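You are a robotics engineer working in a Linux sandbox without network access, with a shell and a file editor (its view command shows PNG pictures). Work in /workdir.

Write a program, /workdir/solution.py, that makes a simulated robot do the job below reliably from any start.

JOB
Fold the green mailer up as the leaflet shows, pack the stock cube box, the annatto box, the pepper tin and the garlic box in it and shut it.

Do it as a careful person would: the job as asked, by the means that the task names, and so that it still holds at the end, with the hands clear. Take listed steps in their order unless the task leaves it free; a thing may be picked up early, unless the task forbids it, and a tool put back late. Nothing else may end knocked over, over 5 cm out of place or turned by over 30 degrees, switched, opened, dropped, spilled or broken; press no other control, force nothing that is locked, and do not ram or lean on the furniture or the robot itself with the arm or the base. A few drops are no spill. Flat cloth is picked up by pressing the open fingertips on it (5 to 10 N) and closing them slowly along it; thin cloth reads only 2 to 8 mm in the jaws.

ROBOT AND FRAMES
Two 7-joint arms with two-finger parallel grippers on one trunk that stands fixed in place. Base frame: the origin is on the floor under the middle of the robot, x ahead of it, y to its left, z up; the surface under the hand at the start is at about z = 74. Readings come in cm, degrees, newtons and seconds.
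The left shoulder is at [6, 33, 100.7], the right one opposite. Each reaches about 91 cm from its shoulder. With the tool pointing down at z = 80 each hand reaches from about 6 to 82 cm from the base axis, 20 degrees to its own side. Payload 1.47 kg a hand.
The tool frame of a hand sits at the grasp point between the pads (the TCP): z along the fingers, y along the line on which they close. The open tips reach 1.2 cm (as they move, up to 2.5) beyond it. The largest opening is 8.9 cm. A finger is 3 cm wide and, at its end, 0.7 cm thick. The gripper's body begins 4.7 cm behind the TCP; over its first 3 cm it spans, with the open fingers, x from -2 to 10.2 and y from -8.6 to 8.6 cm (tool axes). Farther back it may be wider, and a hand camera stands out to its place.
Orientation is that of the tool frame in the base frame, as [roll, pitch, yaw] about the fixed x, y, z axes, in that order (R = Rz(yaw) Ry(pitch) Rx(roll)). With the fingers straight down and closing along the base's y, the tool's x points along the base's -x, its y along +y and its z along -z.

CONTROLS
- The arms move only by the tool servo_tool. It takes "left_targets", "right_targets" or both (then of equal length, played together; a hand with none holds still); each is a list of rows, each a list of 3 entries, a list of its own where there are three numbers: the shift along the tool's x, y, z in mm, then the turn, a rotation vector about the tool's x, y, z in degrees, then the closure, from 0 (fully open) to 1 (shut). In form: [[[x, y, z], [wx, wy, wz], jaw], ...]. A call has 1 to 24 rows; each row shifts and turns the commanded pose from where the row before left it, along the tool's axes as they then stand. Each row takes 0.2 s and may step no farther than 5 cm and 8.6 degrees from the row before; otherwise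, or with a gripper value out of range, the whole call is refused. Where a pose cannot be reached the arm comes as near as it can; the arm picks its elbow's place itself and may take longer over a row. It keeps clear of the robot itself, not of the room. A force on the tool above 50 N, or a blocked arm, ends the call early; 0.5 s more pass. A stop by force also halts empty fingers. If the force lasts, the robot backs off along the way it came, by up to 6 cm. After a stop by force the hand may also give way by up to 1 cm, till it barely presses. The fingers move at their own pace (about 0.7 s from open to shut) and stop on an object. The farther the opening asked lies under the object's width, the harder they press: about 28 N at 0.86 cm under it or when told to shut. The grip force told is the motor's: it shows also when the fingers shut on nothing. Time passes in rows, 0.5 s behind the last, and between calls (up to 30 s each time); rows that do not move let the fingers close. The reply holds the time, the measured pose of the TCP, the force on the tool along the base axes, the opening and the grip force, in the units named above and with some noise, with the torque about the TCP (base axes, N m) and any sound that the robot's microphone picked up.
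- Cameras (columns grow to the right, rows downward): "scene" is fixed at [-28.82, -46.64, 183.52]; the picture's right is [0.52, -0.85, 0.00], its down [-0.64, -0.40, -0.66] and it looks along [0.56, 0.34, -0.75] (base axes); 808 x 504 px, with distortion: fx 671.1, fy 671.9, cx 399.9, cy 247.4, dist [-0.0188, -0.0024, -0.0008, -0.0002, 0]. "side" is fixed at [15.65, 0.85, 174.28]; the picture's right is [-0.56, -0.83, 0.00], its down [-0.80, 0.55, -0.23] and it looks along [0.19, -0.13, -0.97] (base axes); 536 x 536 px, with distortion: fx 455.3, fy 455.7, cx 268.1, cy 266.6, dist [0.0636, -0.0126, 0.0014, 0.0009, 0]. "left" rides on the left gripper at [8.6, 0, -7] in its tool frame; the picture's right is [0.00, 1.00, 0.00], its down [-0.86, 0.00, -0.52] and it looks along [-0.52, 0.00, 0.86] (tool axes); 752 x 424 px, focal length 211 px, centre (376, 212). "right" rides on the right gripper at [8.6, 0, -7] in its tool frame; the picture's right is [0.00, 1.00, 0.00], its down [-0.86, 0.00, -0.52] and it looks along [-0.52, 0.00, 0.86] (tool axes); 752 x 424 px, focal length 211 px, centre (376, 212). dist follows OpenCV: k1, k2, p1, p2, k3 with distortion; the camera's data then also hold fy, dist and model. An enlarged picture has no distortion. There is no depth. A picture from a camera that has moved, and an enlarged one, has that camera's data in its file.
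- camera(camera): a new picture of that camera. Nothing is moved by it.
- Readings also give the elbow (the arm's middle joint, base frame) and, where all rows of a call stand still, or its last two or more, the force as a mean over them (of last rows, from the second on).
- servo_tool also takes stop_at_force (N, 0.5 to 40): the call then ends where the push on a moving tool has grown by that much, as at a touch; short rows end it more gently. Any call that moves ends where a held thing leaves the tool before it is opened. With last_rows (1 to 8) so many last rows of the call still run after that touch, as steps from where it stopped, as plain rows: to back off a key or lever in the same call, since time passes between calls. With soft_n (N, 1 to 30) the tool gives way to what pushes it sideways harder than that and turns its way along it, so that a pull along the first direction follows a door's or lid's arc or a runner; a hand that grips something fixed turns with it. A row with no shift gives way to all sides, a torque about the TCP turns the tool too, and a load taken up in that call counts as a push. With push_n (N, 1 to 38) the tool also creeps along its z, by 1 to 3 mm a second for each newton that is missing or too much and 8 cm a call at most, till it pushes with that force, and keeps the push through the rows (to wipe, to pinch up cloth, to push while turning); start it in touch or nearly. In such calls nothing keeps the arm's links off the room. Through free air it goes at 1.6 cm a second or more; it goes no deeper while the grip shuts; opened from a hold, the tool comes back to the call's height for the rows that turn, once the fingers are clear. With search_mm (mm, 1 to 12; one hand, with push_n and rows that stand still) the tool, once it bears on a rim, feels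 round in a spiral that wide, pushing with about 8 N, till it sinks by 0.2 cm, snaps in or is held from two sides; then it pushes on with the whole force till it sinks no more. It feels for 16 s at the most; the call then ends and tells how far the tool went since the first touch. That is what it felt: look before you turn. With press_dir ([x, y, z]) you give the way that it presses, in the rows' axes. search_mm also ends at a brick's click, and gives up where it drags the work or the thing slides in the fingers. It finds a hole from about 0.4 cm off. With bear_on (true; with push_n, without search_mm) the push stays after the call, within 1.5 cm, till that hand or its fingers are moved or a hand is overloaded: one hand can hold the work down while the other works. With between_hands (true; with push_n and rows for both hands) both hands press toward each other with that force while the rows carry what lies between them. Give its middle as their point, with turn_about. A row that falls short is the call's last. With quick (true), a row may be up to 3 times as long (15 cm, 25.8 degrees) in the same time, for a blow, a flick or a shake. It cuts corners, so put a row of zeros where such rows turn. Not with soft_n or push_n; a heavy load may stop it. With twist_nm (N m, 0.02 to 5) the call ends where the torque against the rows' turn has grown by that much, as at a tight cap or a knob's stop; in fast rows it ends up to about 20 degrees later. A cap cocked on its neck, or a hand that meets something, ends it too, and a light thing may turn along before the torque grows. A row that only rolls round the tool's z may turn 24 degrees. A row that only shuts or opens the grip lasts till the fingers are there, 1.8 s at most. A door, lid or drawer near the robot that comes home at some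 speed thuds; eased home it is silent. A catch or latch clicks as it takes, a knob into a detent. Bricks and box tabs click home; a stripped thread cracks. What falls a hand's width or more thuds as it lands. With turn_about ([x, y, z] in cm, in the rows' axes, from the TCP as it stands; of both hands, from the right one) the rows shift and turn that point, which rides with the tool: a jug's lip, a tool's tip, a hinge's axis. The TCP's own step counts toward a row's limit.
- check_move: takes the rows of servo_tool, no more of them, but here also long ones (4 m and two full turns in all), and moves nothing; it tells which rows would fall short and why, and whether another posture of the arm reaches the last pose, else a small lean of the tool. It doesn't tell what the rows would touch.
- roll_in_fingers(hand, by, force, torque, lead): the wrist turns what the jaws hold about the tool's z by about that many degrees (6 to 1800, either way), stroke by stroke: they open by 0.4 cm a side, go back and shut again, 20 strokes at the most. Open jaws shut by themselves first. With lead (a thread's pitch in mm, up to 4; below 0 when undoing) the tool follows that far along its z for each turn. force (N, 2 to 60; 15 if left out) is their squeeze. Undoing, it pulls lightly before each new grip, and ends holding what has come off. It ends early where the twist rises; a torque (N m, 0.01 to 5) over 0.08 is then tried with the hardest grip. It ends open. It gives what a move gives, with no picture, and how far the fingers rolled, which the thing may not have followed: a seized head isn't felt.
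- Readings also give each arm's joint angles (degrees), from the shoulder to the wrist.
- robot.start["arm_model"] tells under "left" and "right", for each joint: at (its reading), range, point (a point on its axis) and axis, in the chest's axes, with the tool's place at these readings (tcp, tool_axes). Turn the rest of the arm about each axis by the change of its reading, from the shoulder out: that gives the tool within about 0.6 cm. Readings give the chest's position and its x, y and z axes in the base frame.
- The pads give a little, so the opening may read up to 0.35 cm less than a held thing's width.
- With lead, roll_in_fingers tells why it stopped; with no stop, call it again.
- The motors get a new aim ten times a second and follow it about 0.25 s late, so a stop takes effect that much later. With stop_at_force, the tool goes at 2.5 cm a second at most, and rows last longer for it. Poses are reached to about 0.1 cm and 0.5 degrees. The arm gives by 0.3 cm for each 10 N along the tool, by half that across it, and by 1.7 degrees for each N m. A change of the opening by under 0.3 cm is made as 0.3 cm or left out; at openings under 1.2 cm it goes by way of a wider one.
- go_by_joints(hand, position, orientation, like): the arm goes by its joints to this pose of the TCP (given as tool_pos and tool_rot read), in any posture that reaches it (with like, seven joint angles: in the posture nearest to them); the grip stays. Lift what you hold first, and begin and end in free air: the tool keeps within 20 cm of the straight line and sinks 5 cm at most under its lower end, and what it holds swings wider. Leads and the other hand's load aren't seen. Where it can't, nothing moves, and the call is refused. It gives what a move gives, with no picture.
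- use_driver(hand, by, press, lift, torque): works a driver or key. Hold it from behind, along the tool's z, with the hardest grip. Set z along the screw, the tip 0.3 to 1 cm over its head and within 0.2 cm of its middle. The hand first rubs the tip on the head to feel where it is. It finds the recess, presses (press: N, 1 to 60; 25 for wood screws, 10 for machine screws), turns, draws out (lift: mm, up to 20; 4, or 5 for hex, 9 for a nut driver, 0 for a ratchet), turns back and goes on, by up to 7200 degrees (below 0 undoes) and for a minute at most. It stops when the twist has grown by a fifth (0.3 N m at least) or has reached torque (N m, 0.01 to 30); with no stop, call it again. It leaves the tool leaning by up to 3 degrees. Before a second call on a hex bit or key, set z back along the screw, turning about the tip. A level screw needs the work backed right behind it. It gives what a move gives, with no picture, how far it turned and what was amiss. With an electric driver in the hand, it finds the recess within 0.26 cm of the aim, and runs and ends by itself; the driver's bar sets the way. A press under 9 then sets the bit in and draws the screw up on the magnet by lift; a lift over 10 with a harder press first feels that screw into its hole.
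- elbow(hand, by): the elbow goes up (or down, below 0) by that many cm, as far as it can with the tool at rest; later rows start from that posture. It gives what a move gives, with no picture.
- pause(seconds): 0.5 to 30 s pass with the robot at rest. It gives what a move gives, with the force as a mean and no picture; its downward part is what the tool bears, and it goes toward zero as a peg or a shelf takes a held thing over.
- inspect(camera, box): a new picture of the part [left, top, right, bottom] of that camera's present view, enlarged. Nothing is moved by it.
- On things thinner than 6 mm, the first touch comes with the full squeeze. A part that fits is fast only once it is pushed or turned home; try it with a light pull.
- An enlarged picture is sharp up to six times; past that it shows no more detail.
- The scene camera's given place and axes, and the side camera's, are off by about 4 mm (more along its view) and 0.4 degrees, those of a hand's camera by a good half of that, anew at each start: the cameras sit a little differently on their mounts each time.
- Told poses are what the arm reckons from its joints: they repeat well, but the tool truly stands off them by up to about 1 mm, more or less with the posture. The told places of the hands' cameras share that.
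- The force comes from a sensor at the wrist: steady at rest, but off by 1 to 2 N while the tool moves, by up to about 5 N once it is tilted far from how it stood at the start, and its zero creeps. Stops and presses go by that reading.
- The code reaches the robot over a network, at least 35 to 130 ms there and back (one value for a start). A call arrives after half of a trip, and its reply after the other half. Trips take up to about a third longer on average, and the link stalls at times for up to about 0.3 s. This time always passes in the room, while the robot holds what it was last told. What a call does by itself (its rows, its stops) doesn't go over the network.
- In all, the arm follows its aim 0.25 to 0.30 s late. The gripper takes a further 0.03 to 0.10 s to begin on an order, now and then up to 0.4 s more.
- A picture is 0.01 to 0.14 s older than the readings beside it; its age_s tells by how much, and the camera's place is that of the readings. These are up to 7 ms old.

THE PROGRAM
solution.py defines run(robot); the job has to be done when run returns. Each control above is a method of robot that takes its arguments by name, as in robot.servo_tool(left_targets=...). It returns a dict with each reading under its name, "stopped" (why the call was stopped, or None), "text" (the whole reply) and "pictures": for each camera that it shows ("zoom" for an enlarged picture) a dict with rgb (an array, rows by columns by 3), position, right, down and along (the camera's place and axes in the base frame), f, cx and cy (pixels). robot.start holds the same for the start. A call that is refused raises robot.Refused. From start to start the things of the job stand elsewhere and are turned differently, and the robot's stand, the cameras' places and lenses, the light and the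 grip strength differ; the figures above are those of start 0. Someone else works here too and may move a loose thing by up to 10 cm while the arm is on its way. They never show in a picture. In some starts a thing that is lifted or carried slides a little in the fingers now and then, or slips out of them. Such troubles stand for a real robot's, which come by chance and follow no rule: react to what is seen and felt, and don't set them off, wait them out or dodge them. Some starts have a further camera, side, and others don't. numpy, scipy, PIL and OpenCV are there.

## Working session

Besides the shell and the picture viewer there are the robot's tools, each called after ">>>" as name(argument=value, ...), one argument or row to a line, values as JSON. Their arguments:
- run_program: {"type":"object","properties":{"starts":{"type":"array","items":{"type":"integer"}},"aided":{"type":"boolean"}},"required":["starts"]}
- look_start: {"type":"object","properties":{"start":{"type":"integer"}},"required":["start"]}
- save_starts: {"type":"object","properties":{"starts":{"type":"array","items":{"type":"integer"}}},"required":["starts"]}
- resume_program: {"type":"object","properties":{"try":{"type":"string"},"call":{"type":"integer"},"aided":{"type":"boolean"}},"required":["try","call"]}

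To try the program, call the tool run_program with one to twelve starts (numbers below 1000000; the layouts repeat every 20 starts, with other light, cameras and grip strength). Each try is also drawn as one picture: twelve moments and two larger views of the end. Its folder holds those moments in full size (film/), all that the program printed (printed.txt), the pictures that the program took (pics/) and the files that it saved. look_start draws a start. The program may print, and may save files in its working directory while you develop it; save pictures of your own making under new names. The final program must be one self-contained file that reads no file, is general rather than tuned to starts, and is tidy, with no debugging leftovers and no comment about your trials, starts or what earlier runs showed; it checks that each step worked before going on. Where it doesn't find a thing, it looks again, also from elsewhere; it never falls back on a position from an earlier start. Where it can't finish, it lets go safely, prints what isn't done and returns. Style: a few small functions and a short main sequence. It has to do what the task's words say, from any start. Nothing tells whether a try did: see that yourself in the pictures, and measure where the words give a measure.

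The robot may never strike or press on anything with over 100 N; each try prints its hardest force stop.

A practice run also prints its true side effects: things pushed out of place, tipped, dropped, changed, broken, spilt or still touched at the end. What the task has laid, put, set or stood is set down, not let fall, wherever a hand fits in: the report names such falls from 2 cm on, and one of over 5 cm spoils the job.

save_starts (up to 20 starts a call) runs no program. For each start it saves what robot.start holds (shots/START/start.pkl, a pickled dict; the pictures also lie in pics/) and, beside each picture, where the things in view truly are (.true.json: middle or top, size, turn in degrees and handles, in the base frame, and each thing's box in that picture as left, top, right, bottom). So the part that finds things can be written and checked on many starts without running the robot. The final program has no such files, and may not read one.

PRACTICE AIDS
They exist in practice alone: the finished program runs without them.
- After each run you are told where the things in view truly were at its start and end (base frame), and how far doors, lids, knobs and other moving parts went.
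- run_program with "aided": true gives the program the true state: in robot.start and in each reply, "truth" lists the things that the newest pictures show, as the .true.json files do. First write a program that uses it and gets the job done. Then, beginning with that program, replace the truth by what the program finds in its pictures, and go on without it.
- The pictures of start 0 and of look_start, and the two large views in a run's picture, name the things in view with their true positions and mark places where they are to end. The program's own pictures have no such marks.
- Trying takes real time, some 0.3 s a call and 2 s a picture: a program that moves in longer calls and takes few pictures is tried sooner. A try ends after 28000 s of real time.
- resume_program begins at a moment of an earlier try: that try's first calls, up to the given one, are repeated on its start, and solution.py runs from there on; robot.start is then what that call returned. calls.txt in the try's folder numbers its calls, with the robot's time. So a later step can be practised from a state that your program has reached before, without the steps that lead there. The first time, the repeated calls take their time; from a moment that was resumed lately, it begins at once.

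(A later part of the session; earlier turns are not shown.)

```bash
cd /workdir; python3 -c "
import numpy, scipy, cv2, PIL; print(numpy.__version__, scipy.__version__, cv2.__version__, PIL.__version__)
try:
  import matplotlib; print('mpl')
except Exception as e: print(e)
try:
  import mujoco; print('mj')
except Exception as e: print(e)
"; which gcc g++ cc
python3 - <<'E'
import json,glob,pickle
for s in range(20):
    T={}
    for f in glob.glob(f'shots/{s}/pics/*.true.json'):
        for t in json.load(open(f))['things']: T[t['name']]=t
    d=pickle.load(open(f'shots/{s}/start.pkl','rb'))
    print('---',s,d['left_tool_pos'],d['right_tool_pos'],d['chest position'],list(d['pictures']))
    for n,t in T.items():
        if 'moves' in t and s>0: continue
        print('  ',n,{k:v for k,v in t.items() if k not in('name','box')})
E
```

```text
2.3.5 1.16.1 4.12.0 12.3.0
No module named 'matplotlib'
mj
--- 0 [46.23, -1.16, 102.08] [40.98, -34.17, 104.66] [0.0, -0.0, 100.7] ['scene', 'right', 'left', 'side']
   green mailer {'centre': [34.1, 6.5, 74.1], 'size': [18.6, 10.8, 0.3], 'yaw': -96.0, 'tilt': 0, 'foot_top_z': [74.0, 74.3]}
   stock cube box {'centre': [48.9, -22.3, 75.8], 'size': [6.6, 3.4, 1.7], 'yaw': 162.0, 'tilt': 0, 'foot_top_z': [75.0, 76.7]}
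   green mailer inside {'top': [34.5, 6.5, 74.3], 'size': [14.2, 8.1], 'yaw': -96.0}
   annatto box {'centre': [47.1, -29.1, 75.8], 'size': [5.8, 3.6, 1.7], 'yaw': 155.0, 'tilt': 0, 'foot_top_z': [75.0, 76.7]}
   pepper tin {'centre': [43.8, -35.3, 75.8], 'size': [5.4, 3.6, 1.6], 'yaw': 161.0, 'tilt': 0, 'foot_top_z': [75.0, 76.6]}
   garlic box {'centre': [42.0, -42.1, 75.8], 'size': [6.2, 3.4, 1.6], 'yaw': 157.0, 'tilt': 0, 'foot_top_z': [75.0, 76.6]}
   green mailer right lid wing {'centre': [49.4, -5.4, 74.1], 'handles': [[50.3, -7.5, 74.1]], 'moves': 'turns', 'axis': [-0.99, 0.1, 0.0], 'pivot': [49.4, -3.3, 74.1], 'now': 0.0, 'shut_open': [90.0, 0.0]}
   green mailer right back ear {'centre': [41.0, -5.6, 74.1], 'handles': [[40.5, -7.4, 74.1]], 'moves': 'turns', 'axis': [-0.99, 0.1, 0.0], 'pivot': [41.5, -3.3, 74.1], 'now': 0.0, 'shut_open': [90.0, 0.0]}
   green mailer lid {'centre': [50.4, 4.8, 74.1], 'moves': 'turns', 'axis': [-0.1, -0.99, 0.0], 'pivot': [45.2, 5.4, 74.1], 'now': -0.0, 'shut_open': [90.0, 0.0]}
   green mailer back wall {'centre': [42.4, 5.7, 74.1], 'moves': 'turns', 'axis': [-0.1, -0.99, 0.0], 'pivot': [39.5, 6.0, 74.1], 'now': -0.0, 'shut_open': [90.0, 0.0]}
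   seasoning board {'centre': [45.2, -32.9, 75.6], 'size': [12.0, 30.0, 3.2], 'yaw': 159.0, 'tilt': 0, 'foot_top_z': [74.0, 77.2]}
   green mailer tuck flap {'centre': [58.2, 4.0, 74.1], 'handles': [[59.9, 3.9, 74.1]], 'moves': 'turns', 'axis': [-0.1, -0.99, 0.0], 'pivot': [55.6, 4.3, 74.1], 'now': -0.0, 'shut_open': [90.0, 0.0]}
   green mailer right outer wall {'centre': [32.8, -5.6, 74.1], 'moves': 'turns', 'axis': [-0.99, 0.1, 0.0], 'pivot': [33.1, -2.7, 74.1], 'now': -0.0, 'shut_open': [90.0, 0.0]}
   green mailer right wall top {'centre': [32.5, -8.9, 74.1], 'moves': 'turns', 'axis': [-0.99, 0.1, 0.0], 'pivot': [32.5, -8.5, 74.1], 'now': 0.0, 'shut_open': [90.0, 0.0]}
   green mailer left lid wing {'centre': [51.6, 15.1, 74.1], 'handles': [[52.9, 17.0, 74.1]], 'moves': 'turns', 'axis': [0.99, -0.1, 0.0], 'pivot': [51.1, 13.0, 74.1], 'now': 0.0, 'shut_open': [90.0, 0.0]}
   green mailer right inner wall {'centre': [32.2, -12.0, 74.1], 'handles': [[31.9, -14.1, 74.1]], 'moves': 'turns', 'axis': [-0.99, 0.1, 0.0], 'pivot': [32.4, -9.2, 74.1], 'now': 0.0, 'shut_open': [90.0, 0.0]}
--- 1 [44.3, 13.4, 98.41] [47.35, -24.81, 101.94] [-0.01, 0.02, 100.72] ['scene', 'right', 'left', 'side']
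   green mailer {'centre': [31.7, 15.5, 74.1], 'size': [18.6, 10.8, 0.3], 'yaw': -80.0, 'tilt': 0, 'foot_top_z': [74.0, 74.3]}
   stock cube box {'centre': [37.3, -19.5, 75.8], 'size': [6.6, 3.4, 1.7], 'yaw': -75.0, 'tilt': 0, 'foot_top_z': [75.0, 76.7]}
   green mailer inside {'top': [32.1, 15.5, 74.3], 'size': [14.2, 8.1], 'yaw': -80.0}
   annatto box {'centre': [43.9, -17.2, 75.8], 'size': [5.8, 3.6, 1.7], 'yaw': -82.0, 'tilt': 0, 'foot_top_z': [75.0, 76.7]}
   pepper tin {'centre': [50.9, -16.5, 75.8], 'size': [5.4, 3.6, 1.6], 'yaw': -76.0, 'tilt': 0, 'foot_top_z': [75.0, 76.6]}
   garlic box {'centre': [57.6, -14.3, 75.8], 'size': [6.2, 3.4, 1.6], 'yaw': -80.0, 'tilt': 0, 'foot_top_z': [75.0, 76.6]}
   seasoning board {'centre': [48.1, -16.7, 75.6], 'size': [12.0, 30.0, 3.2], 'yaw': -78.0, 'tilt': 0, 'foot_top_z': [74.0, 77.2]}
--- 2 [44.58, 12.45, 104.01] [41.32, -20.82, 106.45] [0.0, 0.01, 100.69] ['scene', 'right', 'left', 'side']
   green mailer {'centre': [34.2, 19.3, 74.1], 'size': [18.6, 10.8, 0.3], 'yaw': -113.0, 'tilt': 0, 'foot_top_z': [74.0, 74.3]}
   stock cube box {'centre': [34.1, -14.6, 75.8], 'size': [6.6, 3.4, 1.7], 'yaw': -110.0, 'tilt': 0, 'foot_top_z': [75.0, 76.7]}
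   green mailer inside {'top': [34.5, 19.1, 74.3], 'size': [14.2, 8.1], 'yaw': -113.0}
   annatto box {'centre': [40.8, -16.6, 75.8], 'size': [5.8, 3.6, 1.7], 'yaw': -117.0, 'tilt': 0, 'foot_top_z': [75.0, 76.7]}
   pepper tin {'centre': [46.9, -20.2, 75.8], 'size': [5.4, 3.6, 1.6], 'yaw': -111.0, 'tilt': 0, 'foot_top_z': [75.0, 76.6]}
   garlic box {'centre': [53.6, -22.2, 75.8], 'size': [6.2, 3.4, 1.6], 'yaw': -115.0, 'tilt': 0, 'foot_top_z': [75.0, 76.6]}
   seasoning board {'centre': [44.5, -18.7, 75.6], 'size': [12.0, 30.0, 3.2], 'yaw': -113.0, 'tilt': 0, 'foot_top_z': [74.0, 77.2]}
--- 3 [42.03, 19.3, 102.92] [40.96, -21.54, 105.44] [0.01, -0.01, 100.69] ['scene', 'right', 'left', 'side']
   green mailer {'centre': [36.6, 24.4, 74.1], 'size': [18.6, 10.8, 0.3], 'yaw': -100.0, 'tilt': 0, 'foot_top_z': [74.0, 74.3]}
   stock cube box {'centre': [62.3, -10.6, 75.8], 'size': [6.6, 3.4, 1.7], 'yaw': 130.0, 'tilt': 0, 'foot_top_z': [75.0, 76.7]}
   green mailer inside {'top': [37.0, 24.3, 74.3], 'size': [14.2, 8.1], 'yaw': -100.0}
   annatto box {'centre': [57.1, -15.4, 75.8], 'size': [5.8, 3.6, 1.7], 'yaw': 123.0, 'tilt': 0, 'foot_top_z': [75.0, 76.7]}
   pepper tin {'centre': [51.0, -18.9, 75.8], 'size': [5.4, 3.6, 1.6], 'yaw': 129.0, 'tilt': 0, 'foot_top_z': [75.0, 76.6]}
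   garlic box {'centre': [45.9, -23.7, 75.8], 'size': [6.2, 3.4, 1.6], 'yaw': 125.0, 'tilt': 0, 'foot_top_z': [75.0, 76.6]}
--- 4 [46.28, -0.02, 103.1] [40.58, -51.19, 106.82] [-0.0, 0.02, 100.7] ['scene', 'right', 'left', 'side']
   green mailer {'centre': [33.3, 2.8, 74.1], 'size': [18.6, 10.8, 0.3], 'yaw': -80.0, 'tilt': 0, 'foot_top_z': [74.0, 74.3]}
   stock cube box {'centre': [29.0, -36.2, 75.8], 'size': [6.6, 3.4, 1.7], 'yaw': -58.0, 'tilt': 0, 'foot_top_z': [75.0, 76.7]}
   green mailer inside {'top': [33.7, 2.9, 74.3], 'size': [14.2, 8.1], 'yaw': -80.0}
   annatto box {'centre': [34.7, -32.1, 75.8], 'size': [5.8, 3.6, 1.7], 'yaw': -65.0, 'tilt': 0, 'foot_top_z': [75.0, 76.7]}
   pepper tin {'centre': [41.2, -29.3, 75.8], 'size': [5.4, 3.6, 1.6], 'yaw': -59.0, 'tilt': 0, 'foot_top_z': [75.0, 76.6]}
   garlic box {'centre': [46.9, -25.2, 75.8], 'size': [6.2, 3.4, 1.6], 'yaw': -63.0, 'tilt': 0, 'foot_top_z': [75.0, 76.6]}
--- 5 [44.21, 13.69, 101.88] [39.62, -23.9, 107.57] [-0.0, 0.01, 100.7] ['scene', 'right', 'left', 'side']
   green mailer {'centre': [33.3, 14.6, 74.1], 'size': [18.6, 10.8, 0.3], 'yaw': -93.0, 'tilt': 0, 'foot_top_z': [74.0, 74.3]}
   stock cube box {'centre': [43.3, -11.4, 75.8], 'size': [6.6, 3.4, 1.7], 'yaw': -152.0, 'tilt': 0, 'foot_top_z': [75.0, 76.7]}
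   green mailer inside {'top': [33.7, 14.5, 74.3], 'size': [14.2, 8.1], 'yaw': -93.0}
   annatto box {'centre': [47.0, -17.4, 75.8], 'size': [5.8, 3.6, 1.7], 'yaw': -159.0, 'tilt': 0, 'foot_top_z': [75.0, 76.7]}
   pepper tin {'centre': [49.2, -24.1, 75.8], 'size': [5.4, 3.6, 1.6], 'yaw': -153.0, 'tilt': 0, 'foot_top_z': [75.0, 76.6]}
   garlic box {'centre': [52.9, -30.1, 75.8], 'size': [6.2, 3.4, 1.6], 'yaw': -157.0, 'tilt': 0, 'foot_top_z': [75.0, 76.6]}
--- 6 [44.71, 11.94, 103.77] [41.5, -32.96, 103.65] [-0.01, -0.0, 100.71] ['scene', 'right', 'left', 'side']
   green mailer {'centre': [34.9, 15.5, 74.1], 'size': [18.6, 10.8, 0.3], 'yaw': -74.0, 'tilt': 0, 'foot_top_z': [74.0, 74.3]}
   stock cube box {'centre': [34.7, -19.9, 75.8], 'size': [6.6, 3.4, 1.7], 'yaw': -130.0, 'tilt': 0, 'foot_top_z': [75.0, 76.7]}
   green mailer inside {'top': [35.3, 15.6, 74.3], 'size': [14.2, 8.1], 'yaw': -74.0}
   annatto box {'centre': [40.3, -24.1, 75.8], 'size': [5.8, 3.6, 1.7], 'yaw': -137.0, 'tilt': 0, 'foot_top_z': [75.0, 76.7]}
   pepper tin {'centre': [44.9, -29.5, 75.8], 'size': [5.4, 3.6, 1.6], 'yaw': -131.0, 'tilt': 0, 'foot_top_z': [75.0, 76.6]}
   garlic box {'centre': [50.6, -33.6, 75.8], 'size': [6.2, 3.4, 1.6], 'yaw': -135.0, 'tilt': 0, 'foot_top_z': [75.0, 76.6]}
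   seasoning board {'centre': [43.1, -27.3, 75.6], 'size': [12.0, 30.0, 3.2], 'yaw': -133.0, 'tilt': 0, 'foot_top_z': [74.0, 77.2]}
--- 7 [42.54, 18.2, 104.65] [43.97, -14.46, 100.31] [0.0, -0.0, 100.7] ['scene', 'right', 'left', 'side']
   green mailer {'centre': [35.0, 20.9, 74.1], 'size': [18.6, 10.8, 0.3], 'yaw': -98.0, 'tilt': 0, 'foot_top_z': [74.0, 74.3]}
   stock cube box {'centre': [60.5, -0.8, 75.8], 'size': [6.6, 3.4, 1.7], 'yaw': 166.0, 'tilt': 0, 'foot_top_z': [75.0, 76.7]}
   green mailer inside {'top': [35.4, 20.9, 74.3], 'size': [14.2, 8.1], 'yaw': -98.0}
   annatto box {'centre': [59.2, -7.8, 75.8], 'size': [5.8, 3.6, 1.7], 'yaw': 159.0, 'tilt': 0, 'foot_top_z': [75.0, 76.7]}
   pepper tin {'centre': [56.4, -14.2, 75.8], 'size': [5.4, 3.6, 1.6], 'yaw': 165.0, 'tilt': 0, 'foot_top_z': [75.0, 76.6]}
   garlic box {'centre': [55.2, -21.2, 75.8], 'size': [6.2, 3.4, 1.6], 'yaw': 161.0, 'tilt': 0, 'foot_top_z': [75.0, 76.6]}
   seasoning board {'centre': [57.6, -11.7, 75.6], 'size': [12.0, 30.0, 3.2], 'yaw': 163.0, 'tilt': 0, 'foot_top_z': [74.0, 77.2]}
--- 8 [54.2, 3.28, 103.03] [44.72, -45.97, 98.9] [-0.01, 0.0, 100.69] ['scene', 'right', 'left', 'side']
   green mailer {'centre': [29.2, 11.3, 74.1], 'size': [18.6, 10.8, 0.3], 'yaw': -83.0, 'tilt': 0, 'foot_top_z': [74.0, 74.3]}
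   stock cube box {'centre': [41.2, -21.4, 75.8], 'size': [6.6, 3.4, 1.7], 'yaw': 167.0, 'tilt': 0, 'foot_top_z': [75.0, 76.7]}
   green mailer inside {'top': [29.6, 11.3, 74.3], 'size': [14.2, 8.1], 'yaw': -83.0}
   annatto box {'centre': [40.1, -28.4, 75.8], 'size': [5.8, 3.6, 1.7], 'yaw': 160.0, 'tilt': 0, 'foot_top_z': [75.0, 76.7]}
   pepper tin {'centre': [37.4, -34.9, 75.8], 'size': [5.4, 3.6, 1.6], 'yaw': 166.0, 'tilt': 0, 'foot_top_z': [75.0, 76.6]}
   garlic box {'centre': [36.3, -41.9, 75.8], 'size': [6.2, 3.4, 1.6], 'yaw': 162.0, 'tilt': 0, 'foot_top_z': [75.0, 76.6]}
   seasoning board {'centre': [38.6, -32.3, 75.6], 'size': [12.0, 30.0, 3.2], 'yaw': 164.0, 'tilt': 0, 'foot_top_z': [74.0, 77.2]}
   mailer leaflet {'centre': [75.1, 7.2, 87.3], 'size': [42.0, 19.3, 26.5], 'yaw': -99.0, 'tilt': 0, 'foot_top_z': [74.0, 100.5]}
   red tea towel {'centre': [40.2, -74.6, 76.2], 'corners': [[26.9, -68.4, 75.9], [33.2, -80.6, 74.6], [54.8, -78.4, 76.8], [50.6, -62.9, 74.6]], 'top_z': 80.5, 'own_corners': [[26.9, -68.4, 75.9], [29.9, -76.5, 74.6], [54.9, -77.7, 74.7], [50.6, -62.9, 74.6]], 'lies_open': 0.38}
--- 9 [47.64, 24.11, 97.43] [37.31, -11.99, 107.58] [-0.02, -0.0, 100.7] ['scene', 'right', 'left', 'side']
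   green mailer {'centre': [40.1, 22.7, 74.1], 'size': [18.6, 10.8, 0.3], 'yaw': -109.0, 'tilt': 0, 'foot_top_z': [74.0, 74.3]}
   stock cube box {'centre': [46.4, -3.9, 75.8], 'size': [6.6, 3.4, 1.7], 'yaw': -132.0, 'tilt': 0, 'foot_top_z': [75.0, 76.7]}
   green mailer inside {'top': [40.5, 22.6, 74.3], 'size': [14.2, 8.1], 'yaw': -109.0}
   annatto box {'centre': [51.9, -8.2, 75.8], 'size': [5.8, 3.6, 1.7], 'yaw': -139.0, 'tilt': 0, 'foot_top_z': [75.0, 76.7]}
   pepper tin {'centre': [56.4, -13.7, 75.8], 'size': [5.4, 3.6, 1.6], 'yaw': -133.0, 'tilt': 0, 'foot_top_z': [75.0, 76.6]}
   garlic box {'centre': [61.9, -18.0, 75.8], 'size': [6.2, 3.4, 1.6], 'yaw': -137.0, 'tilt': 0, 'foot_top_z': [75.0, 76.6]}
--- 10 [43.58, 15.74, 100.27] [43.82, -14.9, 103.5] [0.0, -0.01, 100.7] ['scene', 'right', 'left', 'side']
   green mailer {'centre': [42.3, 17.2, 74.1], 'size': [18.6, 10.8, 0.3], 'yaw': -73.0, 'tilt': 0, 'foot_top_z': [74.0, 74.3]}
   stock cube box {'centre': [68.7, -8.8, 75.8], 'size': [6.6, 3.4, 1.7], 'yaw': 99.0, 'tilt': 0, 'foot_top_z': [75.0, 76.7]}
   green mailer inside {'top': [42.7, 17.3, 74.3], 'size': [14.2, 8.1], 'yaw': -73.0}
   annatto box {'centre': [61.8, -10.3, 75.8], 'size': [5.8, 3.6, 1.7], 'yaw': 92.0, 'tilt': 0, 'foot_top_z': [75.0, 76.7]}
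   pepper tin {'centre': [54.8, -10.2, 75.8], 'size': [5.4, 3.6, 1.6], 'yaw': 98.0, 'tilt': 0, 'foot_top_z': [75.0, 76.6]}
   garlic box {'centre': [47.9, -11.7, 75.8], 'size': [6.2, 3.4, 1.6], 'yaw': 94.0, 'tilt': 0, 'foot_top_z': [75.0, 76.6]}
--- 11 [44.22, 13.96, 102.58] [46.81, -27.07, 99.26] [-0.0, -0.0, 100.7] ['scene', 'right', 'left', 'side']
   green mailer {'centre': [44.8, 21.9, 74.1], 'size': [18.6, 10.8, 0.3], 'yaw': -111.0, 'tilt': 0, 'foot_top_z': [74.0, 74.3]}
   stock cube box {'centre': [55.4, -18.9, 75.8], 'size': [6.6, 3.4, 1.7], 'yaw': 102.0, 'tilt': 0, 'foot_top_z': [75.0, 76.7]}
   green mailer inside {'top': [45.2, 21.8, 74.3], 'size': [14.2, 8.1], 'yaw': -111.0}
   annatto box {'centre': [48.7, -20.8, 75.8], 'size': [5.8, 3.6, 1.7], 'yaw': 95.0, 'tilt': 0, 'foot_top_z': [75.0, 76.7]}
   pepper tin {'centre': [41.6, -21.2, 75.8], 'size': [5.4, 3.6, 1.6], 'yaw': 101.0, 'tilt': 0, 'foot_top_z': [75.0, 76.6]}
   garlic box {'centre': [34.9, -23.1, 75.8], 'size': [6.2, 3.4, 1.6], 'yaw': 97.0, 'tilt': 0, 'foot_top_z': [75.0, 76.6]}
   seasoning board {'centre': [44.5, -21.1, 75.6], 'size': [12.0, 30.0, 3.2], 'yaw': 99.0, 'tilt': 0, 'foot_top_z': [74.0, 77.2]}
--- 12 [44.82, 11.52, 103.56] [50.14, -33.52, 103.26] [0.01, 0.0, 100.7] ['scene', 'right', 'left', 'side']
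   green mailer {'centre': [33.1, 4.7, 74.1], 'size': [18.6, 10.8, 0.3], 'yaw': -98.0, 'tilt': 0, 'foot_top_z': [74.0, 74.3]}
   stock cube box {'centre': [42.6, -21.6, 75.8], 'size': [6.6, 3.4, 1.7], 'yaw': -90.0, 'tilt': 0, 'foot_top_z': [75.0, 76.7]}
   green mailer inside {'top': [33.5, 4.7, 74.3], 'size': [14.2, 8.1], 'yaw': -98.0}
   annatto box {'centre': [49.7, -21.1, 75.8], 'size': [5.8, 3.6, 1.7], 'yaw': -97.0, 'tilt': 0, 'foot_top_z': [75.0, 76.7]}
   pepper tin {'centre': [56.6, -22.3, 75.8], 'size': [5.4, 3.6, 1.6], 'yaw': -91.0, 'tilt': 0, 'foot_top_z': [75.0, 76.6]}
   garlic box {'centre': [63.6, -21.8, 75.8], 'size': [6.2, 3.4, 1.6], 'yaw': -95.0, 'tilt': 0, 'foot_top_z': [75.0, 76.6]}
   seasoning board {'centre': [53.8, -21.7, 75.6], 'size': [12.0, 30.0, 3.2], 'yaw': -93.0, 'tilt': 0, 'foot_top_z': [74.0, 77.2]}
--- 13 [45.55, 20.51, 107.73] [46.1, -26.26, 102.33] [0.01, -0.01, 100.68] ['scene', 'right', 'left', 'side']
   green mailer {'centre': [40.0, 17.2, 74.1], 'size': [18.6, 10.8, 0.3], 'yaw': -57.0, 'tilt': 0, 'foot_top_z': [74.0, 74.3]}
   stock cube box {'centre': [37.3, -14.8, 75.8], 'size': [6.6, 3.4, 1.7], 'yaw': -102.0, 'tilt': 0, 'foot_top_z': [75.0, 76.7]}
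   green mailer inside {'top': [40.3, 17.4, 74.3], 'size': [14.2, 8.1], 'yaw': -57.0}
   annatto box {'centre': [44.3, -15.9, 75.8], 'size': [5.8, 3.6, 1.7], 'yaw': -109.0, 'tilt': 0, 'foot_top_z': [75.0, 76.7]}
   pepper tin {'centre': [50.8, -18.5, 75.8], 'size': [5.4, 3.6, 1.6], 'yaw': -103.0, 'tilt': 0, 'foot_top_z': [75.0, 76.6]}
   garlic box {'centre': [57.8, -19.6, 75.8], 'size': [6.2, 3.4, 1.6], 'yaw': -107.0, 'tilt': 0, 'foot_top_z': [75.0, 76.6]}
   seasoning board {'centre': [48.2, -17.4, 75.6], 'size': [12.0, 30.0, 3.2], 'yaw': -105.0, 'tilt': 0, 'foot_top_z': [74.0, 77.2]}
--- 14 [38.39, 25.88, 108.21] [38.8, -5.25, 107.13] [0.0, -0.01, 100.7] ['scene', 'right', 'left', 'side']
   green mailer {'centre': [31.1, 28.2, 74.1], 'size': [18.6, 10.8, 0.3], 'yaw': -87.0, 'tilt': 0, 'foot_top_z': [74.0, 74.3]}
   stock cube box {'centre': [60.0, -3.4, 75.8], 'size': [6.6, 3.4, 1.7], 'yaw': 100.0, 'tilt': 0, 'foot_top_z': [75.0, 76.7]}
   green mailer inside {'top': [31.5, 28.2, 74.3], 'size': [14.2, 8.1], 'yaw': -87.0}
   annatto box {'centre': [53.1, -5.1, 75.8], 'size': [5.8, 3.6, 1.7], 'yaw': 93.0, 'tilt': 0, 'foot_top_z': [75.0, 76.7]}
   pepper tin {'centre': [46.1, -5.2, 75.8], 'size': [5.4, 3.6, 1.6], 'yaw': 99.0, 'tilt': 0, 'foot_top_z': [75.0, 76.6]}
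   garlic box {'centre': [39.2, -6.8, 75.8], 'size': [6.2, 3.4, 1.6], 'yaw': 95.0, 'tilt': 0, 'foot_top_z': [75.0, 76.6]}
   seasoning board {'centre': [48.9, -5.2, 75.6], 'size': [12.0, 30.0, 3.2], 'yaw': 97.0, 'tilt': 0, 'foot_top_z': [74.0, 77.2]}
--- 15 [37.27, 12.08, 107.61] [58.92, -31.31, 101.06] [0.01, 0.02, 100.7] ['scene', 'right', 'left', 'side']
   green mailer {'centre': [37.4, 13.9, 74.1], 'size': [18.6, 10.8, 0.3], 'yaw': -102.0, 'tilt': 0, 'foot_top_z': [74.0, 74.3]}
   stock cube box {'centre': [43.6, -12.7, 75.8], 'size': [6.6, 3.4, 1.7], 'yaw': -90.0, 'tilt': 0, 'foot_top_z': [75.0, 76.7]}
   green mailer inside {'top': [37.8, 13.8, 74.3], 'size': [14.2, 8.1], 'yaw': -102.0}
   annatto box {'centre': [50.6, -12.3, 75.8], 'size': [5.8, 3.6, 1.7], 'yaw': -97.0, 'tilt': 0, 'foot_top_z': [75.0, 76.7]}
   pepper tin {'centre': [57.5, -13.5, 75.8], 'size': [5.4, 3.6, 1.6], 'yaw': -91.0, 'tilt': 0, 'foot_top_z': [75.0, 76.6]}
   garlic box {'centre': [64.6, -13.0, 75.8], 'size': [6.2, 3.4, 1.6], 'yaw': -95.0, 'tilt': 0, 'foot_top_z': [75.0, 76.6]}
   seasoning board {'centre': [54.8, -12.9, 75.6], 'size': [12.0, 30.0, 3.2], 'yaw': -93.0, 'tilt': 0, 'foot_top_z': [74.0, 77.2]}
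--- 16 [47.72, 24.17, 98.86] [42.74, -17.75, 104.83] [-0.0, 0.0, 100.69] ['scene', 'right', 'left', 'side']
   green mailer {'centre': [31.8, 21.8, 74.1], 'size': [18.6, 10.8, 0.3], 'yaw': -91.0, 'tilt': 0, 'foot_top_z': [74.0, 74.3]}
   stock cube box {'centre': [33.7, -28.4, 75.8], 'size': [6.6, 3.4, 1.7], 'yaw': -4.0, 'tilt': 0, 'foot_top_z': [75.0, 76.7]}
   green mailer inside {'top': [32.2, 21.8, 74.3], 'size': [14.2, 8.1], 'yaw': -91.0}
   annatto box {'centre': [33.8, -21.4, 75.8], 'size': [5.8, 3.6, 1.7], 'yaw': -11.0, 'tilt': 0, 'foot_top_z': [75.0, 76.7]}
   pepper tin {'centre': [35.5, -14.5, 75.8], 'size': [5.4, 3.6, 1.6], 'yaw': -5.0, 'tilt': 0, 'foot_top_z': [75.0, 76.6]}
   garlic box {'centre': [35.6, -7.5, 75.8], 'size': [6.2, 3.4, 1.6], 'yaw': -9.0, 'tilt': 0, 'foot_top_z': [75.0, 76.6]}
   seasoning board {'centre': [34.7, -17.2, 75.6], 'size': [12.0, 30.0, 3.2], 'yaw': -7.0, 'tilt': 0, 'foot_top_z': [74.0, 77.2]}
--- 17 [39.04, -2.61, 105.37] [66.5, -33.0, 91.86] [-0.02, 0.0, 100.7] ['scene', 'right', 'left', 'side']
   green mailer {'centre': [32.2, -1.9, 74.1], 'size': [18.6, 10.8, 0.3], 'yaw': -57.0, 'tilt': 0, 'foot_top_z': [74.0, 74.3]}
   stock cube box {'centre': [52.8, -37.5, 75.8], 'size': [6.6, 3.4, 1.7], 'yaw': 63.0, 'tilt': 0, 'foot_top_z': [75.0, 76.7]}
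   green mailer inside {'top': [32.6, -1.7, 74.3], 'size': [14.2, 8.1], 'yaw': -57.0}
   annatto box {'centre': [46.3, -34.7, 75.8], 'size': [5.8, 3.6, 1.7], 'yaw': 56.0, 'tilt': 0, 'foot_top_z': [75.0, 76.7]}
   pepper tin {'centre': [40.7, -30.5, 75.8], 'size': [5.4, 3.6, 1.6], 'yaw': 62.0, 'tilt': 0, 'foot_top_z': [75.0, 76.6]}
   garlic box {'centre': [34.2, -27.7, 75.8], 'size': [6.2, 3.4, 1.6], 'yaw': 58.0, 'tilt': 0, 'foot_top_z': [75.0, 76.6]}
   seasoning board {'centre': [42.9, -32.2, 75.6], 'size': [12.0, 30.0, 3.2], 'yaw': 60.0, 'tilt': 0, 'foot_top_z': [74.0, 77.2]}
--- 18 [41.12, 21.22, 105.28] [44.31, -13.05, 102.49] [-0.0, -0.02, 100.71] ['scene', 'right', 'left', 'side']
   green mailer {'centre': [43.1, 26.3, 74.1], 'size': [18.6, 10.8, 0.3], 'yaw': -78.0, 'tilt': 0, 'foot_top_z': [74.0, 74.3]}
   stock cube box {'centre': [72.2, -16.3, 75.8], 'size': [6.6, 3.4, 1.7], 'yaw': 95.0, 'tilt': 0, 'foot_top_z': [75.0, 76.7]}
   green mailer inside {'top': [43.5, 26.4, 74.3], 'size': [14.2, 8.1], 'yaw': -78.0}
   annatto box {'centre': [65.2, -17.4, 75.8], 'size': [5.8, 3.6, 1.7], 'yaw': 88.0, 'tilt': 0, 'foot_top_z': [75.0, 76.7]}
   pepper tin {'centre': [58.2, -16.9, 75.8], 'size': [5.4, 3.6, 1.6], 'yaw': 94.0, 'tilt': 0, 'foot_top_z': [75.0, 76.6]}
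   garlic box {'centre': [51.2, -18.0, 75.8], 'size': [6.2, 3.4, 1.6], 'yaw': 90.0, 'tilt': 0, 'foot_top_z': [75.0, 76.6]}
   seasoning board {'centre': [61.0, -17.2, 75.6], 'size': [12.0, 30.0, 3.2], 'yaw': 92.0, 'tilt': 0, 'foot_top_z': [74.0, 77.2]}
--- 19 [43.49, 15.8, 104.13] [42.89, -17.24, 103.72] [0.01, -0.01, 100.69] ['scene', 'right', 'left', 'side']
   green mailer {'centre': [49.9, 24.7, 74.1], 'size': [18.6, 10.8, 0.3], 'yaw': -103.0, 'tilt': 0, 'foot_top_z': [74.0, 74.3]}
   stock cube box {'centre': [48.7, -20.8, 75.8], 'size': [6.6, 3.4, 1.7], 'yaw': -68.0, 'tilt': 0, 'foot_top_z': [75.0, 76.7]}
   green mailer inside {'top': [50.3, 24.7, 74.3], 'size': [14.2, 8.1], 'yaw': -103.0}
   annatto box {'centre': [55.1, -17.8, 75.8], 'size': [5.8, 3.6, 1.7], 'yaw': -75.0, 'tilt': 0, 'foot_top_z': [75.0, 76.7]}
   pepper tin {'centre': [61.9, -16.2, 75.8], 'size': [5.4, 3.6, 1.6], 'yaw': -69.0, 'tilt': 0, 'foot_top_z': [75.0, 76.6]}
   garlic box {'centre': [68.3, -13.2, 75.8], 'size': [6.2, 3.4, 1.6], 'yaw': -73.0, 'tilt': 0, 'foot_top_z': [75.0, 76.6]}
   seasoning board {'centre': [59.2, -16.8, 75.6], 'size': [12.0, 30.0, 3.2], 'yaw': -71.0, 'tilt': 0, 'foot_top_z': [74.0, 77.2]}which: no gcc in (/usr/local/sbin:/usr/local/bin:/usr/sbin:/usr/bin:/sbin:/bin)
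which: no g++ in (/usr/local/sbin:/usr/local/bin:/usr/sbin:/usr/bin:/sbin:/bin)
which: no cc in (/usr/local/sbin:/usr/local/bin:/usr/sbin:/usr/bin:/sbin:/bin)
```

```bash
cd /workdir; mkdir -p my; python3 - <<'E'
from PIL import Image
for k in range(2):
    W=Image.new('RGB',(606*3,378*3))
    for i in range(9):
        s=k*9+i+1
        im=Image.open(f'shots/{s}/pics/000_scene.png'); print(s,im.size)
        W.paste(im.resize((606,378)),(606*(i%3),378*(i//3)))
    W.save(f'my/scenes{k}.png')
E
```

```text
1 (808, 504)
2 (808, 504)
3 (808, 504)
4 (808, 504)
5 (808, 504)
6 (808, 504)
7 (808, 504)
8 (808, 504)
9 (808, 504)
10 (808, 504)
11 (808, 504)
12 (808, 504)
13 (808, 504)
14 (808, 504)
15 (808, 504)
16 (808, 504)
17 (808, 504)
18 (808, 504)
```

View /workdir/my/scenes0.png

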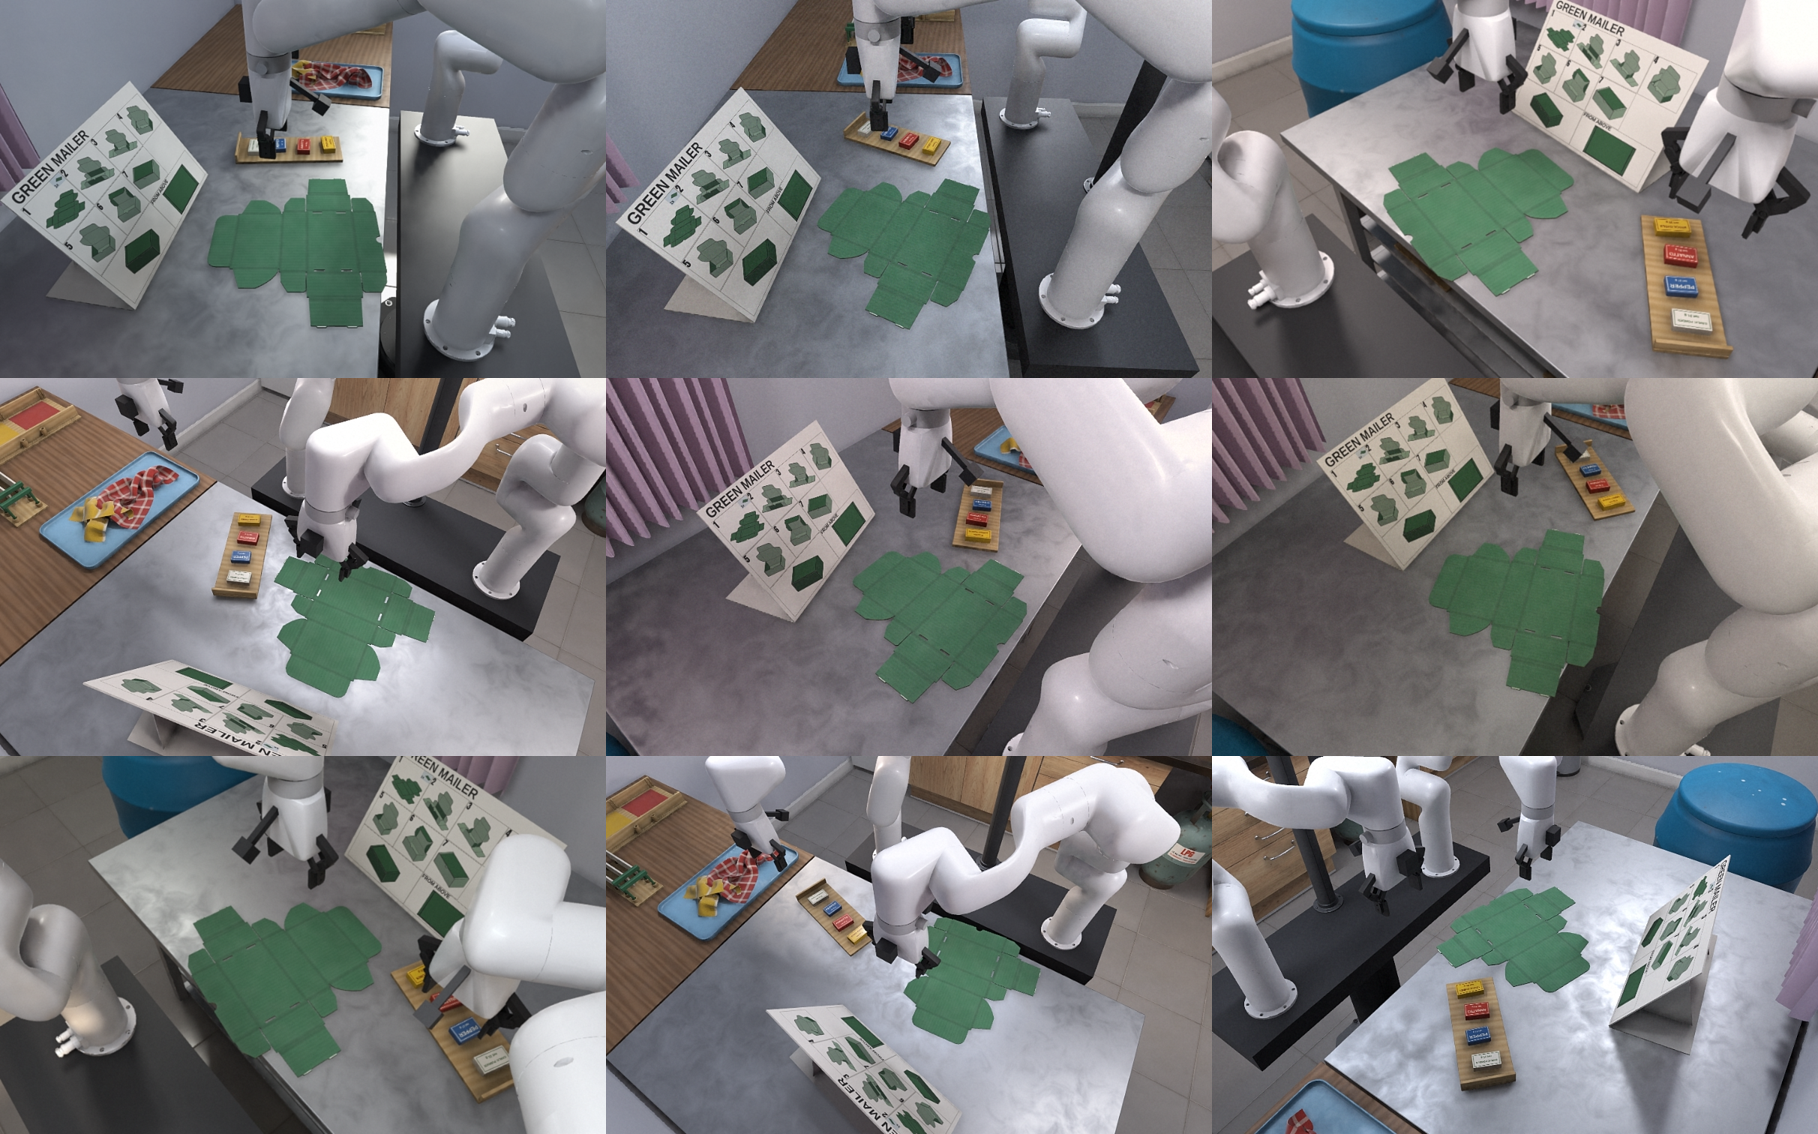

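View /workdir/my/scenes1.png

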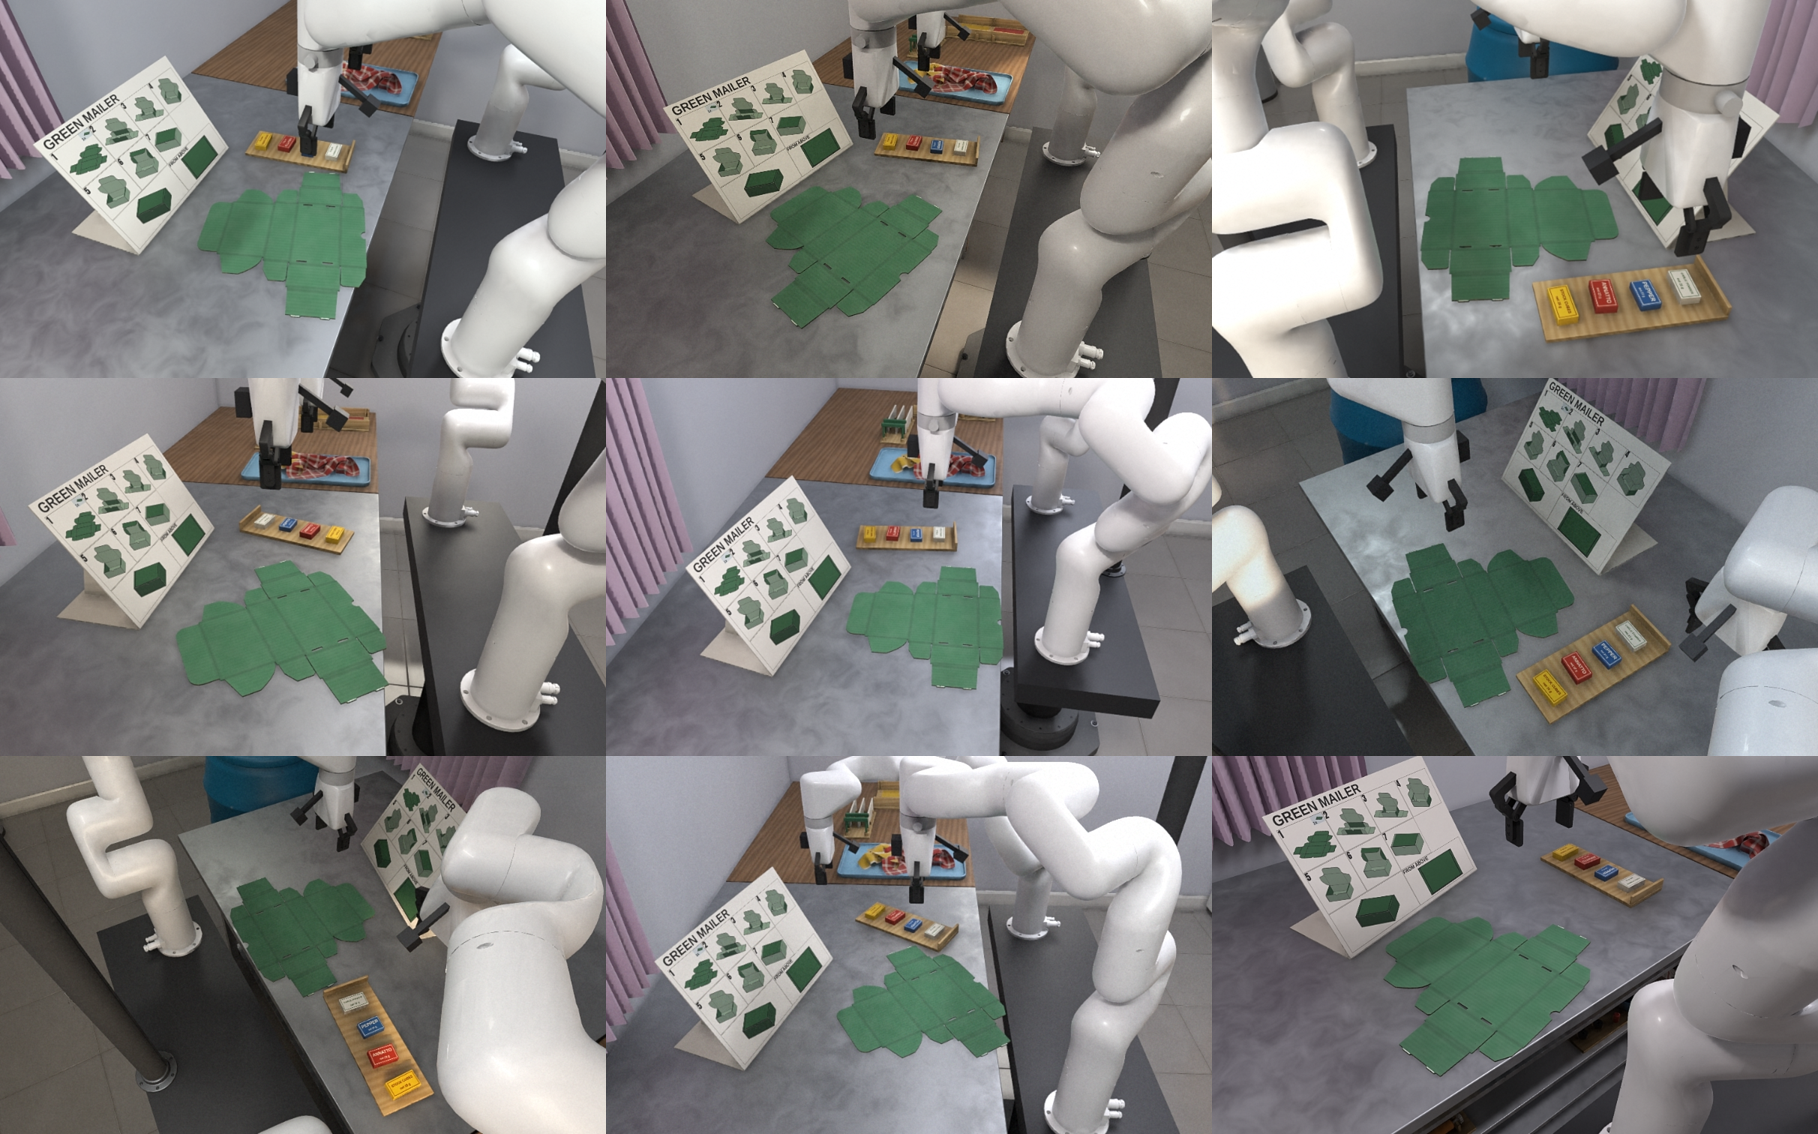

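```bash
cd /workdir; cat > solution.py <<'E'
import numpy as np, json
def run(robot):
    print(json.dumps(robot.start.get('truth')))
    print([m for m in dir(robot) if not m.startswith('_')])
    for box in ([380,0,680,260],[420,10,550,120],[520,40,650,150],[400,90,530,200],[480,110,610,240],[210,180,500,410]):
        r=robot.inspect(camera='scene',box=box)
        print(r['text'], r['pictures']['zoom']['rgb'].shape)
    print(json.dumps(r.get('truth')))
E
```

```text
(no output)
```

>>> run_program(
  starts=[3],
  aided=true,
)

```text
start 3: the program ran to its end; ended at 0 s after 6 calls; force stops 0; side effects: none; picture: runs/002_start3/film.png
truly, at the start (base frame, cm): green mailer middle [36.6, 24.4, 74.1], turned -100.0 degrees; stock cube box middle [62.3, -10.6, 75.8], turned 130.0 degrees; green mailer inside top [37.0, 24.3, 74.3], turned -100.0 degrees; annatto box middle [57.1, -15.4, 75.8], turned 123.0 degrees; pepper tin middle [51.0, -18.9, 75.8], turned 129.0 degrees; garlic box middle [45.9, -23.7, 75.8], turned 125.0 degrees; green mailer back wall middle [44.7, 22.9, 74.1], turned to -0.0 degrees (shut 90.0, open 0.0); green mailer right back ear middle [42.6, 11.8, 74.1], turned to 0.0 degrees (shut 90.0, open 0.0); green mailer right outer wall middle [34.4, 12.3, 74.1], turned to -0.0 degrees (shut 90.0, open 0.0); green mailer lid middle [52.7, 21.5, 74.1], turned to -0.0 degrees (shut 90.0, open 0.0); green mailer right lid wing middle [51.0, 11.3, 74.1], turned to 0.0 degrees (shut 90.0, open 0.0); green mailer right wall top middle [33.8, 9.1, 74.1], turned to 0.0 degrees (shut 90.0, open 0.0); green mailer front wall middle [28.4, 25.9, 74.1], turned to 0.0 degrees (shut 90.0, open 0.0); green mailer left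 back ear middle [46.6, 34.1, 74.1], turned to 0.0 degrees (shut 90.0, open 0.0); green mailer right inner wall middle [33.3, 6.0, 74.1], turned to 0.0 degrees (shut 90.0, open 0.0); green mailer right front ear middle [26.5, 14.7, 74.1], turned to -0.0 degrees (shut 90.0, open 0.0)
truly, at the end (base frame, cm): green mailer middle [36.6, 24.4, 74.1], turned -100.0 degrees; stock cube box middle [62.3, -10.6, 75.8], turned 130.0 degrees; green mailer inside top [37.0, 24.3, 74.3], turned -100.0 degrees; annatto box middle [57.1, -15.4, 75.8], turned 123.0 degrees; pepper tin middle [51.0, -18.9, 75.8], turned 129.0 degrees; garlic box middle [45.9, -23.7, 75.8], turned 125.0 degrees; green mailer back wall middle [44.7, 22.9, 74.1], turned to -0.0 degrees (shut 90.0, open 0.0); green mailer right back ear middle [42.6, 11.8, 74.1], turned to 0.0 degrees (shut 90.0, open 0.0); green mailer right outer wall middle [34.4, 12.3, 74.1], turned to -0.0 degrees (shut 90.0, open 0.0); green mailer lid middle [52.7, 21.5, 74.1], turned to -0.0 degrees (shut 90.0, open 0.0); green mailer right lid wing middle [51.0, 11.3, 74.1], turned to 0.0 degrees (shut 90.0, open 0.0); green mailer right wall top middle [33.8, 9.1, 74.1], turned to 0.0 degrees (shut 90.0, open 0.0); green mailer front wall middle [28.4, 25.9, 74.1], turned to 0.0 degrees (shut 90.0, open 0.0); green mailer left back ear middle [46.6, 34.1, 74.1], turned to 0.0 degrees (shut 90.0, open 0.0); green mailer right inner wall middle [33.3, 6.0, 74.1], turned to 0.0 degrees (shut 90.0, open 0.0); green mailer right front ear middle [26.5, 14.7, 74.1], turned to -0.0 degrees (shut 90.0, open 0.0)
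truly, parts that move: green mailer back wall turns from 90 (shut) to 0 (open) degrees: -0 at the start, -0 to -0 on the way, -0 at the end; green mailer right back ear turns from 90 (shut) to 0 (open) degrees: 0 at the start, 0 to 0 on the way, 0 at the end; green mailer right outer wall turns from 90 (shut) to 0 (open) degrees: -0 at the start, -0 to -0 on the way, -0 at the end; green mailer lid turns from 90 (shut) to 0 (open) degrees: -0 at the start, -0 to -0 on the way, -0 at the end; green mailer right lid wing turns from 90 (shut) to 0 (open) degrees: 0 at the start, 0 to 0 on the way, 0 at the end; green mailer right wall top turns from 90 (shut) to 0 (open) degrees: 0 at the start, 0 to 0 on the way, 0 at the end; green mailer front wall turns from 90 (shut) to 0 (open) degrees: 0 at the start, 0 to 0 on the way, 0 at the end; green mailer left back ear turns from 90 (shut) to 0 (open) degrees: 0 at the start, 0 to 0 on the way, 0 at the end
 [75.0, 76.7]}, {"name": "green mailer inside", "top": [37.0, 24.3, 74.3], "size": [14.2, 8.1], "yaw": -100.0}, {"name": "annatto box", "centre": [57.1, -15.4, 75.8], "size": [5.8, 3.6, 1.7], "yaw": 123.0, "tilt": 0, "foot_top_z": [75.0, 76.7]}, {"name": "pepper tin", "centre": [51.0, -18.9, 75.8], "size": [5.4, 3.6, 1.6], "yaw": 129.0, "tilt": 0, "foot_top_z": [75.0, 76.6]}, {"name": "garlic box", "centre": [45.9, -23.7, 75.8], "size": [6.2, 3.4, 1.6], "yaw": 125.0, "tilt": 0, "foot_top_z": [75.0, 76.6]}, {"name": "green mailer back wall", "centre": [44.7, 22.9, 74.1], "moves": "turns", "axis": [-0.18, -0.98, 0.0], "pivot": [41.9, 23.4, 74.1], "now": -0.0, "shut_open": [90.0, 0.0]}, {"name": "green mailer right back ear", "centre": [42.6, 11.8, 74.1], "handles": [[41.9, 10.0, 74.1]], "moves": "turns", "axis": [-0.98, 0.18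, 0.0], "pivot": [43.2, 14.1, 74.1], "now": 0.0, "shut_open": [90.0, 0.0]}, {"name": "green mailer right outer wall", "centre": [34.4, 12.3, 74.1], "moves": "turns", "axis": [-0.98, 0.18, 0.0], "pivot": [34.9, 15.2, 74.1], "now": -0.0, "shut_open": [90.0, 0.0]}, {"name": "green mailer lid", "centre": [52.7, 21.5, 74.1], "moves": "turns", "axis": [-0.18, -0.98, 0.0], "pivot": [47.6, 22.4, 74.1], "now": -0.0, "shut_open": [90.0, 0.0]}, {"name": "green mailer right lid wing", "centre": [51.0, 11.3, 74.1], "handles": [[51.7, 9.2, 74.1]], "moves": "turns", "axis": [-0.98, 0.18, 0.0], "pivot": [51.1, 13.4, 74.1], "now": 0.0, "shut_open": [90.0, 0.0]}, {"name": "green mailer right wall top", "centre": [33.8, 9.1, 74.1], "moves": "turns", "axis": [-0.98, 0.18, 0.0], "pivot": [33.9, 9.5, 74.1], "now": 0.0, "shut_open": [90.0, 0.0]}, {"name": "green mailer front wall", "centre": [28.4, 25.9, 74.1], "moves": "turns", "axis": [0.18, 0.98, 0.0], "pivot": [31.2, 25.3, 74.1], "now": 0.0, "shut_open": [90.0, 0.0]}, {"name": "green mailer left back ear", "centre": [46.6, 34.1, 74.1], "handles": [[46.5, 36.0, 74.1]], "moves": "turns", "axis": [0.98, -0.18, 0.0], "pivot": [46.4, 31.8, 74.1], "now": 0.0, "shut_open": [90.0, 0.0]}, {"name": "green mailer right inner wall", "centre": [33.3, 6.0, 74.1], "handles": [[32.9, 4.0, 74.1]], "moves": "turns", "axis": [-0.98, 0.18, 0.0], "pivot": [33.8, 8.8, 74.1], "now": 0.0, "shut_open": [90.0, 0.0]}, {"name": "green mailer right front ear", "centre": [26.5, 14.7, 74.1], "handles": [[26.6, 12.8, 74.1]], "moves": "turns", "axis": [-0.98, 0.18, 0.0], "pivot": [26.7, 17.0, 74.1], "now": -0.0, "shut_open": [90.0, 0.0]}]
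```

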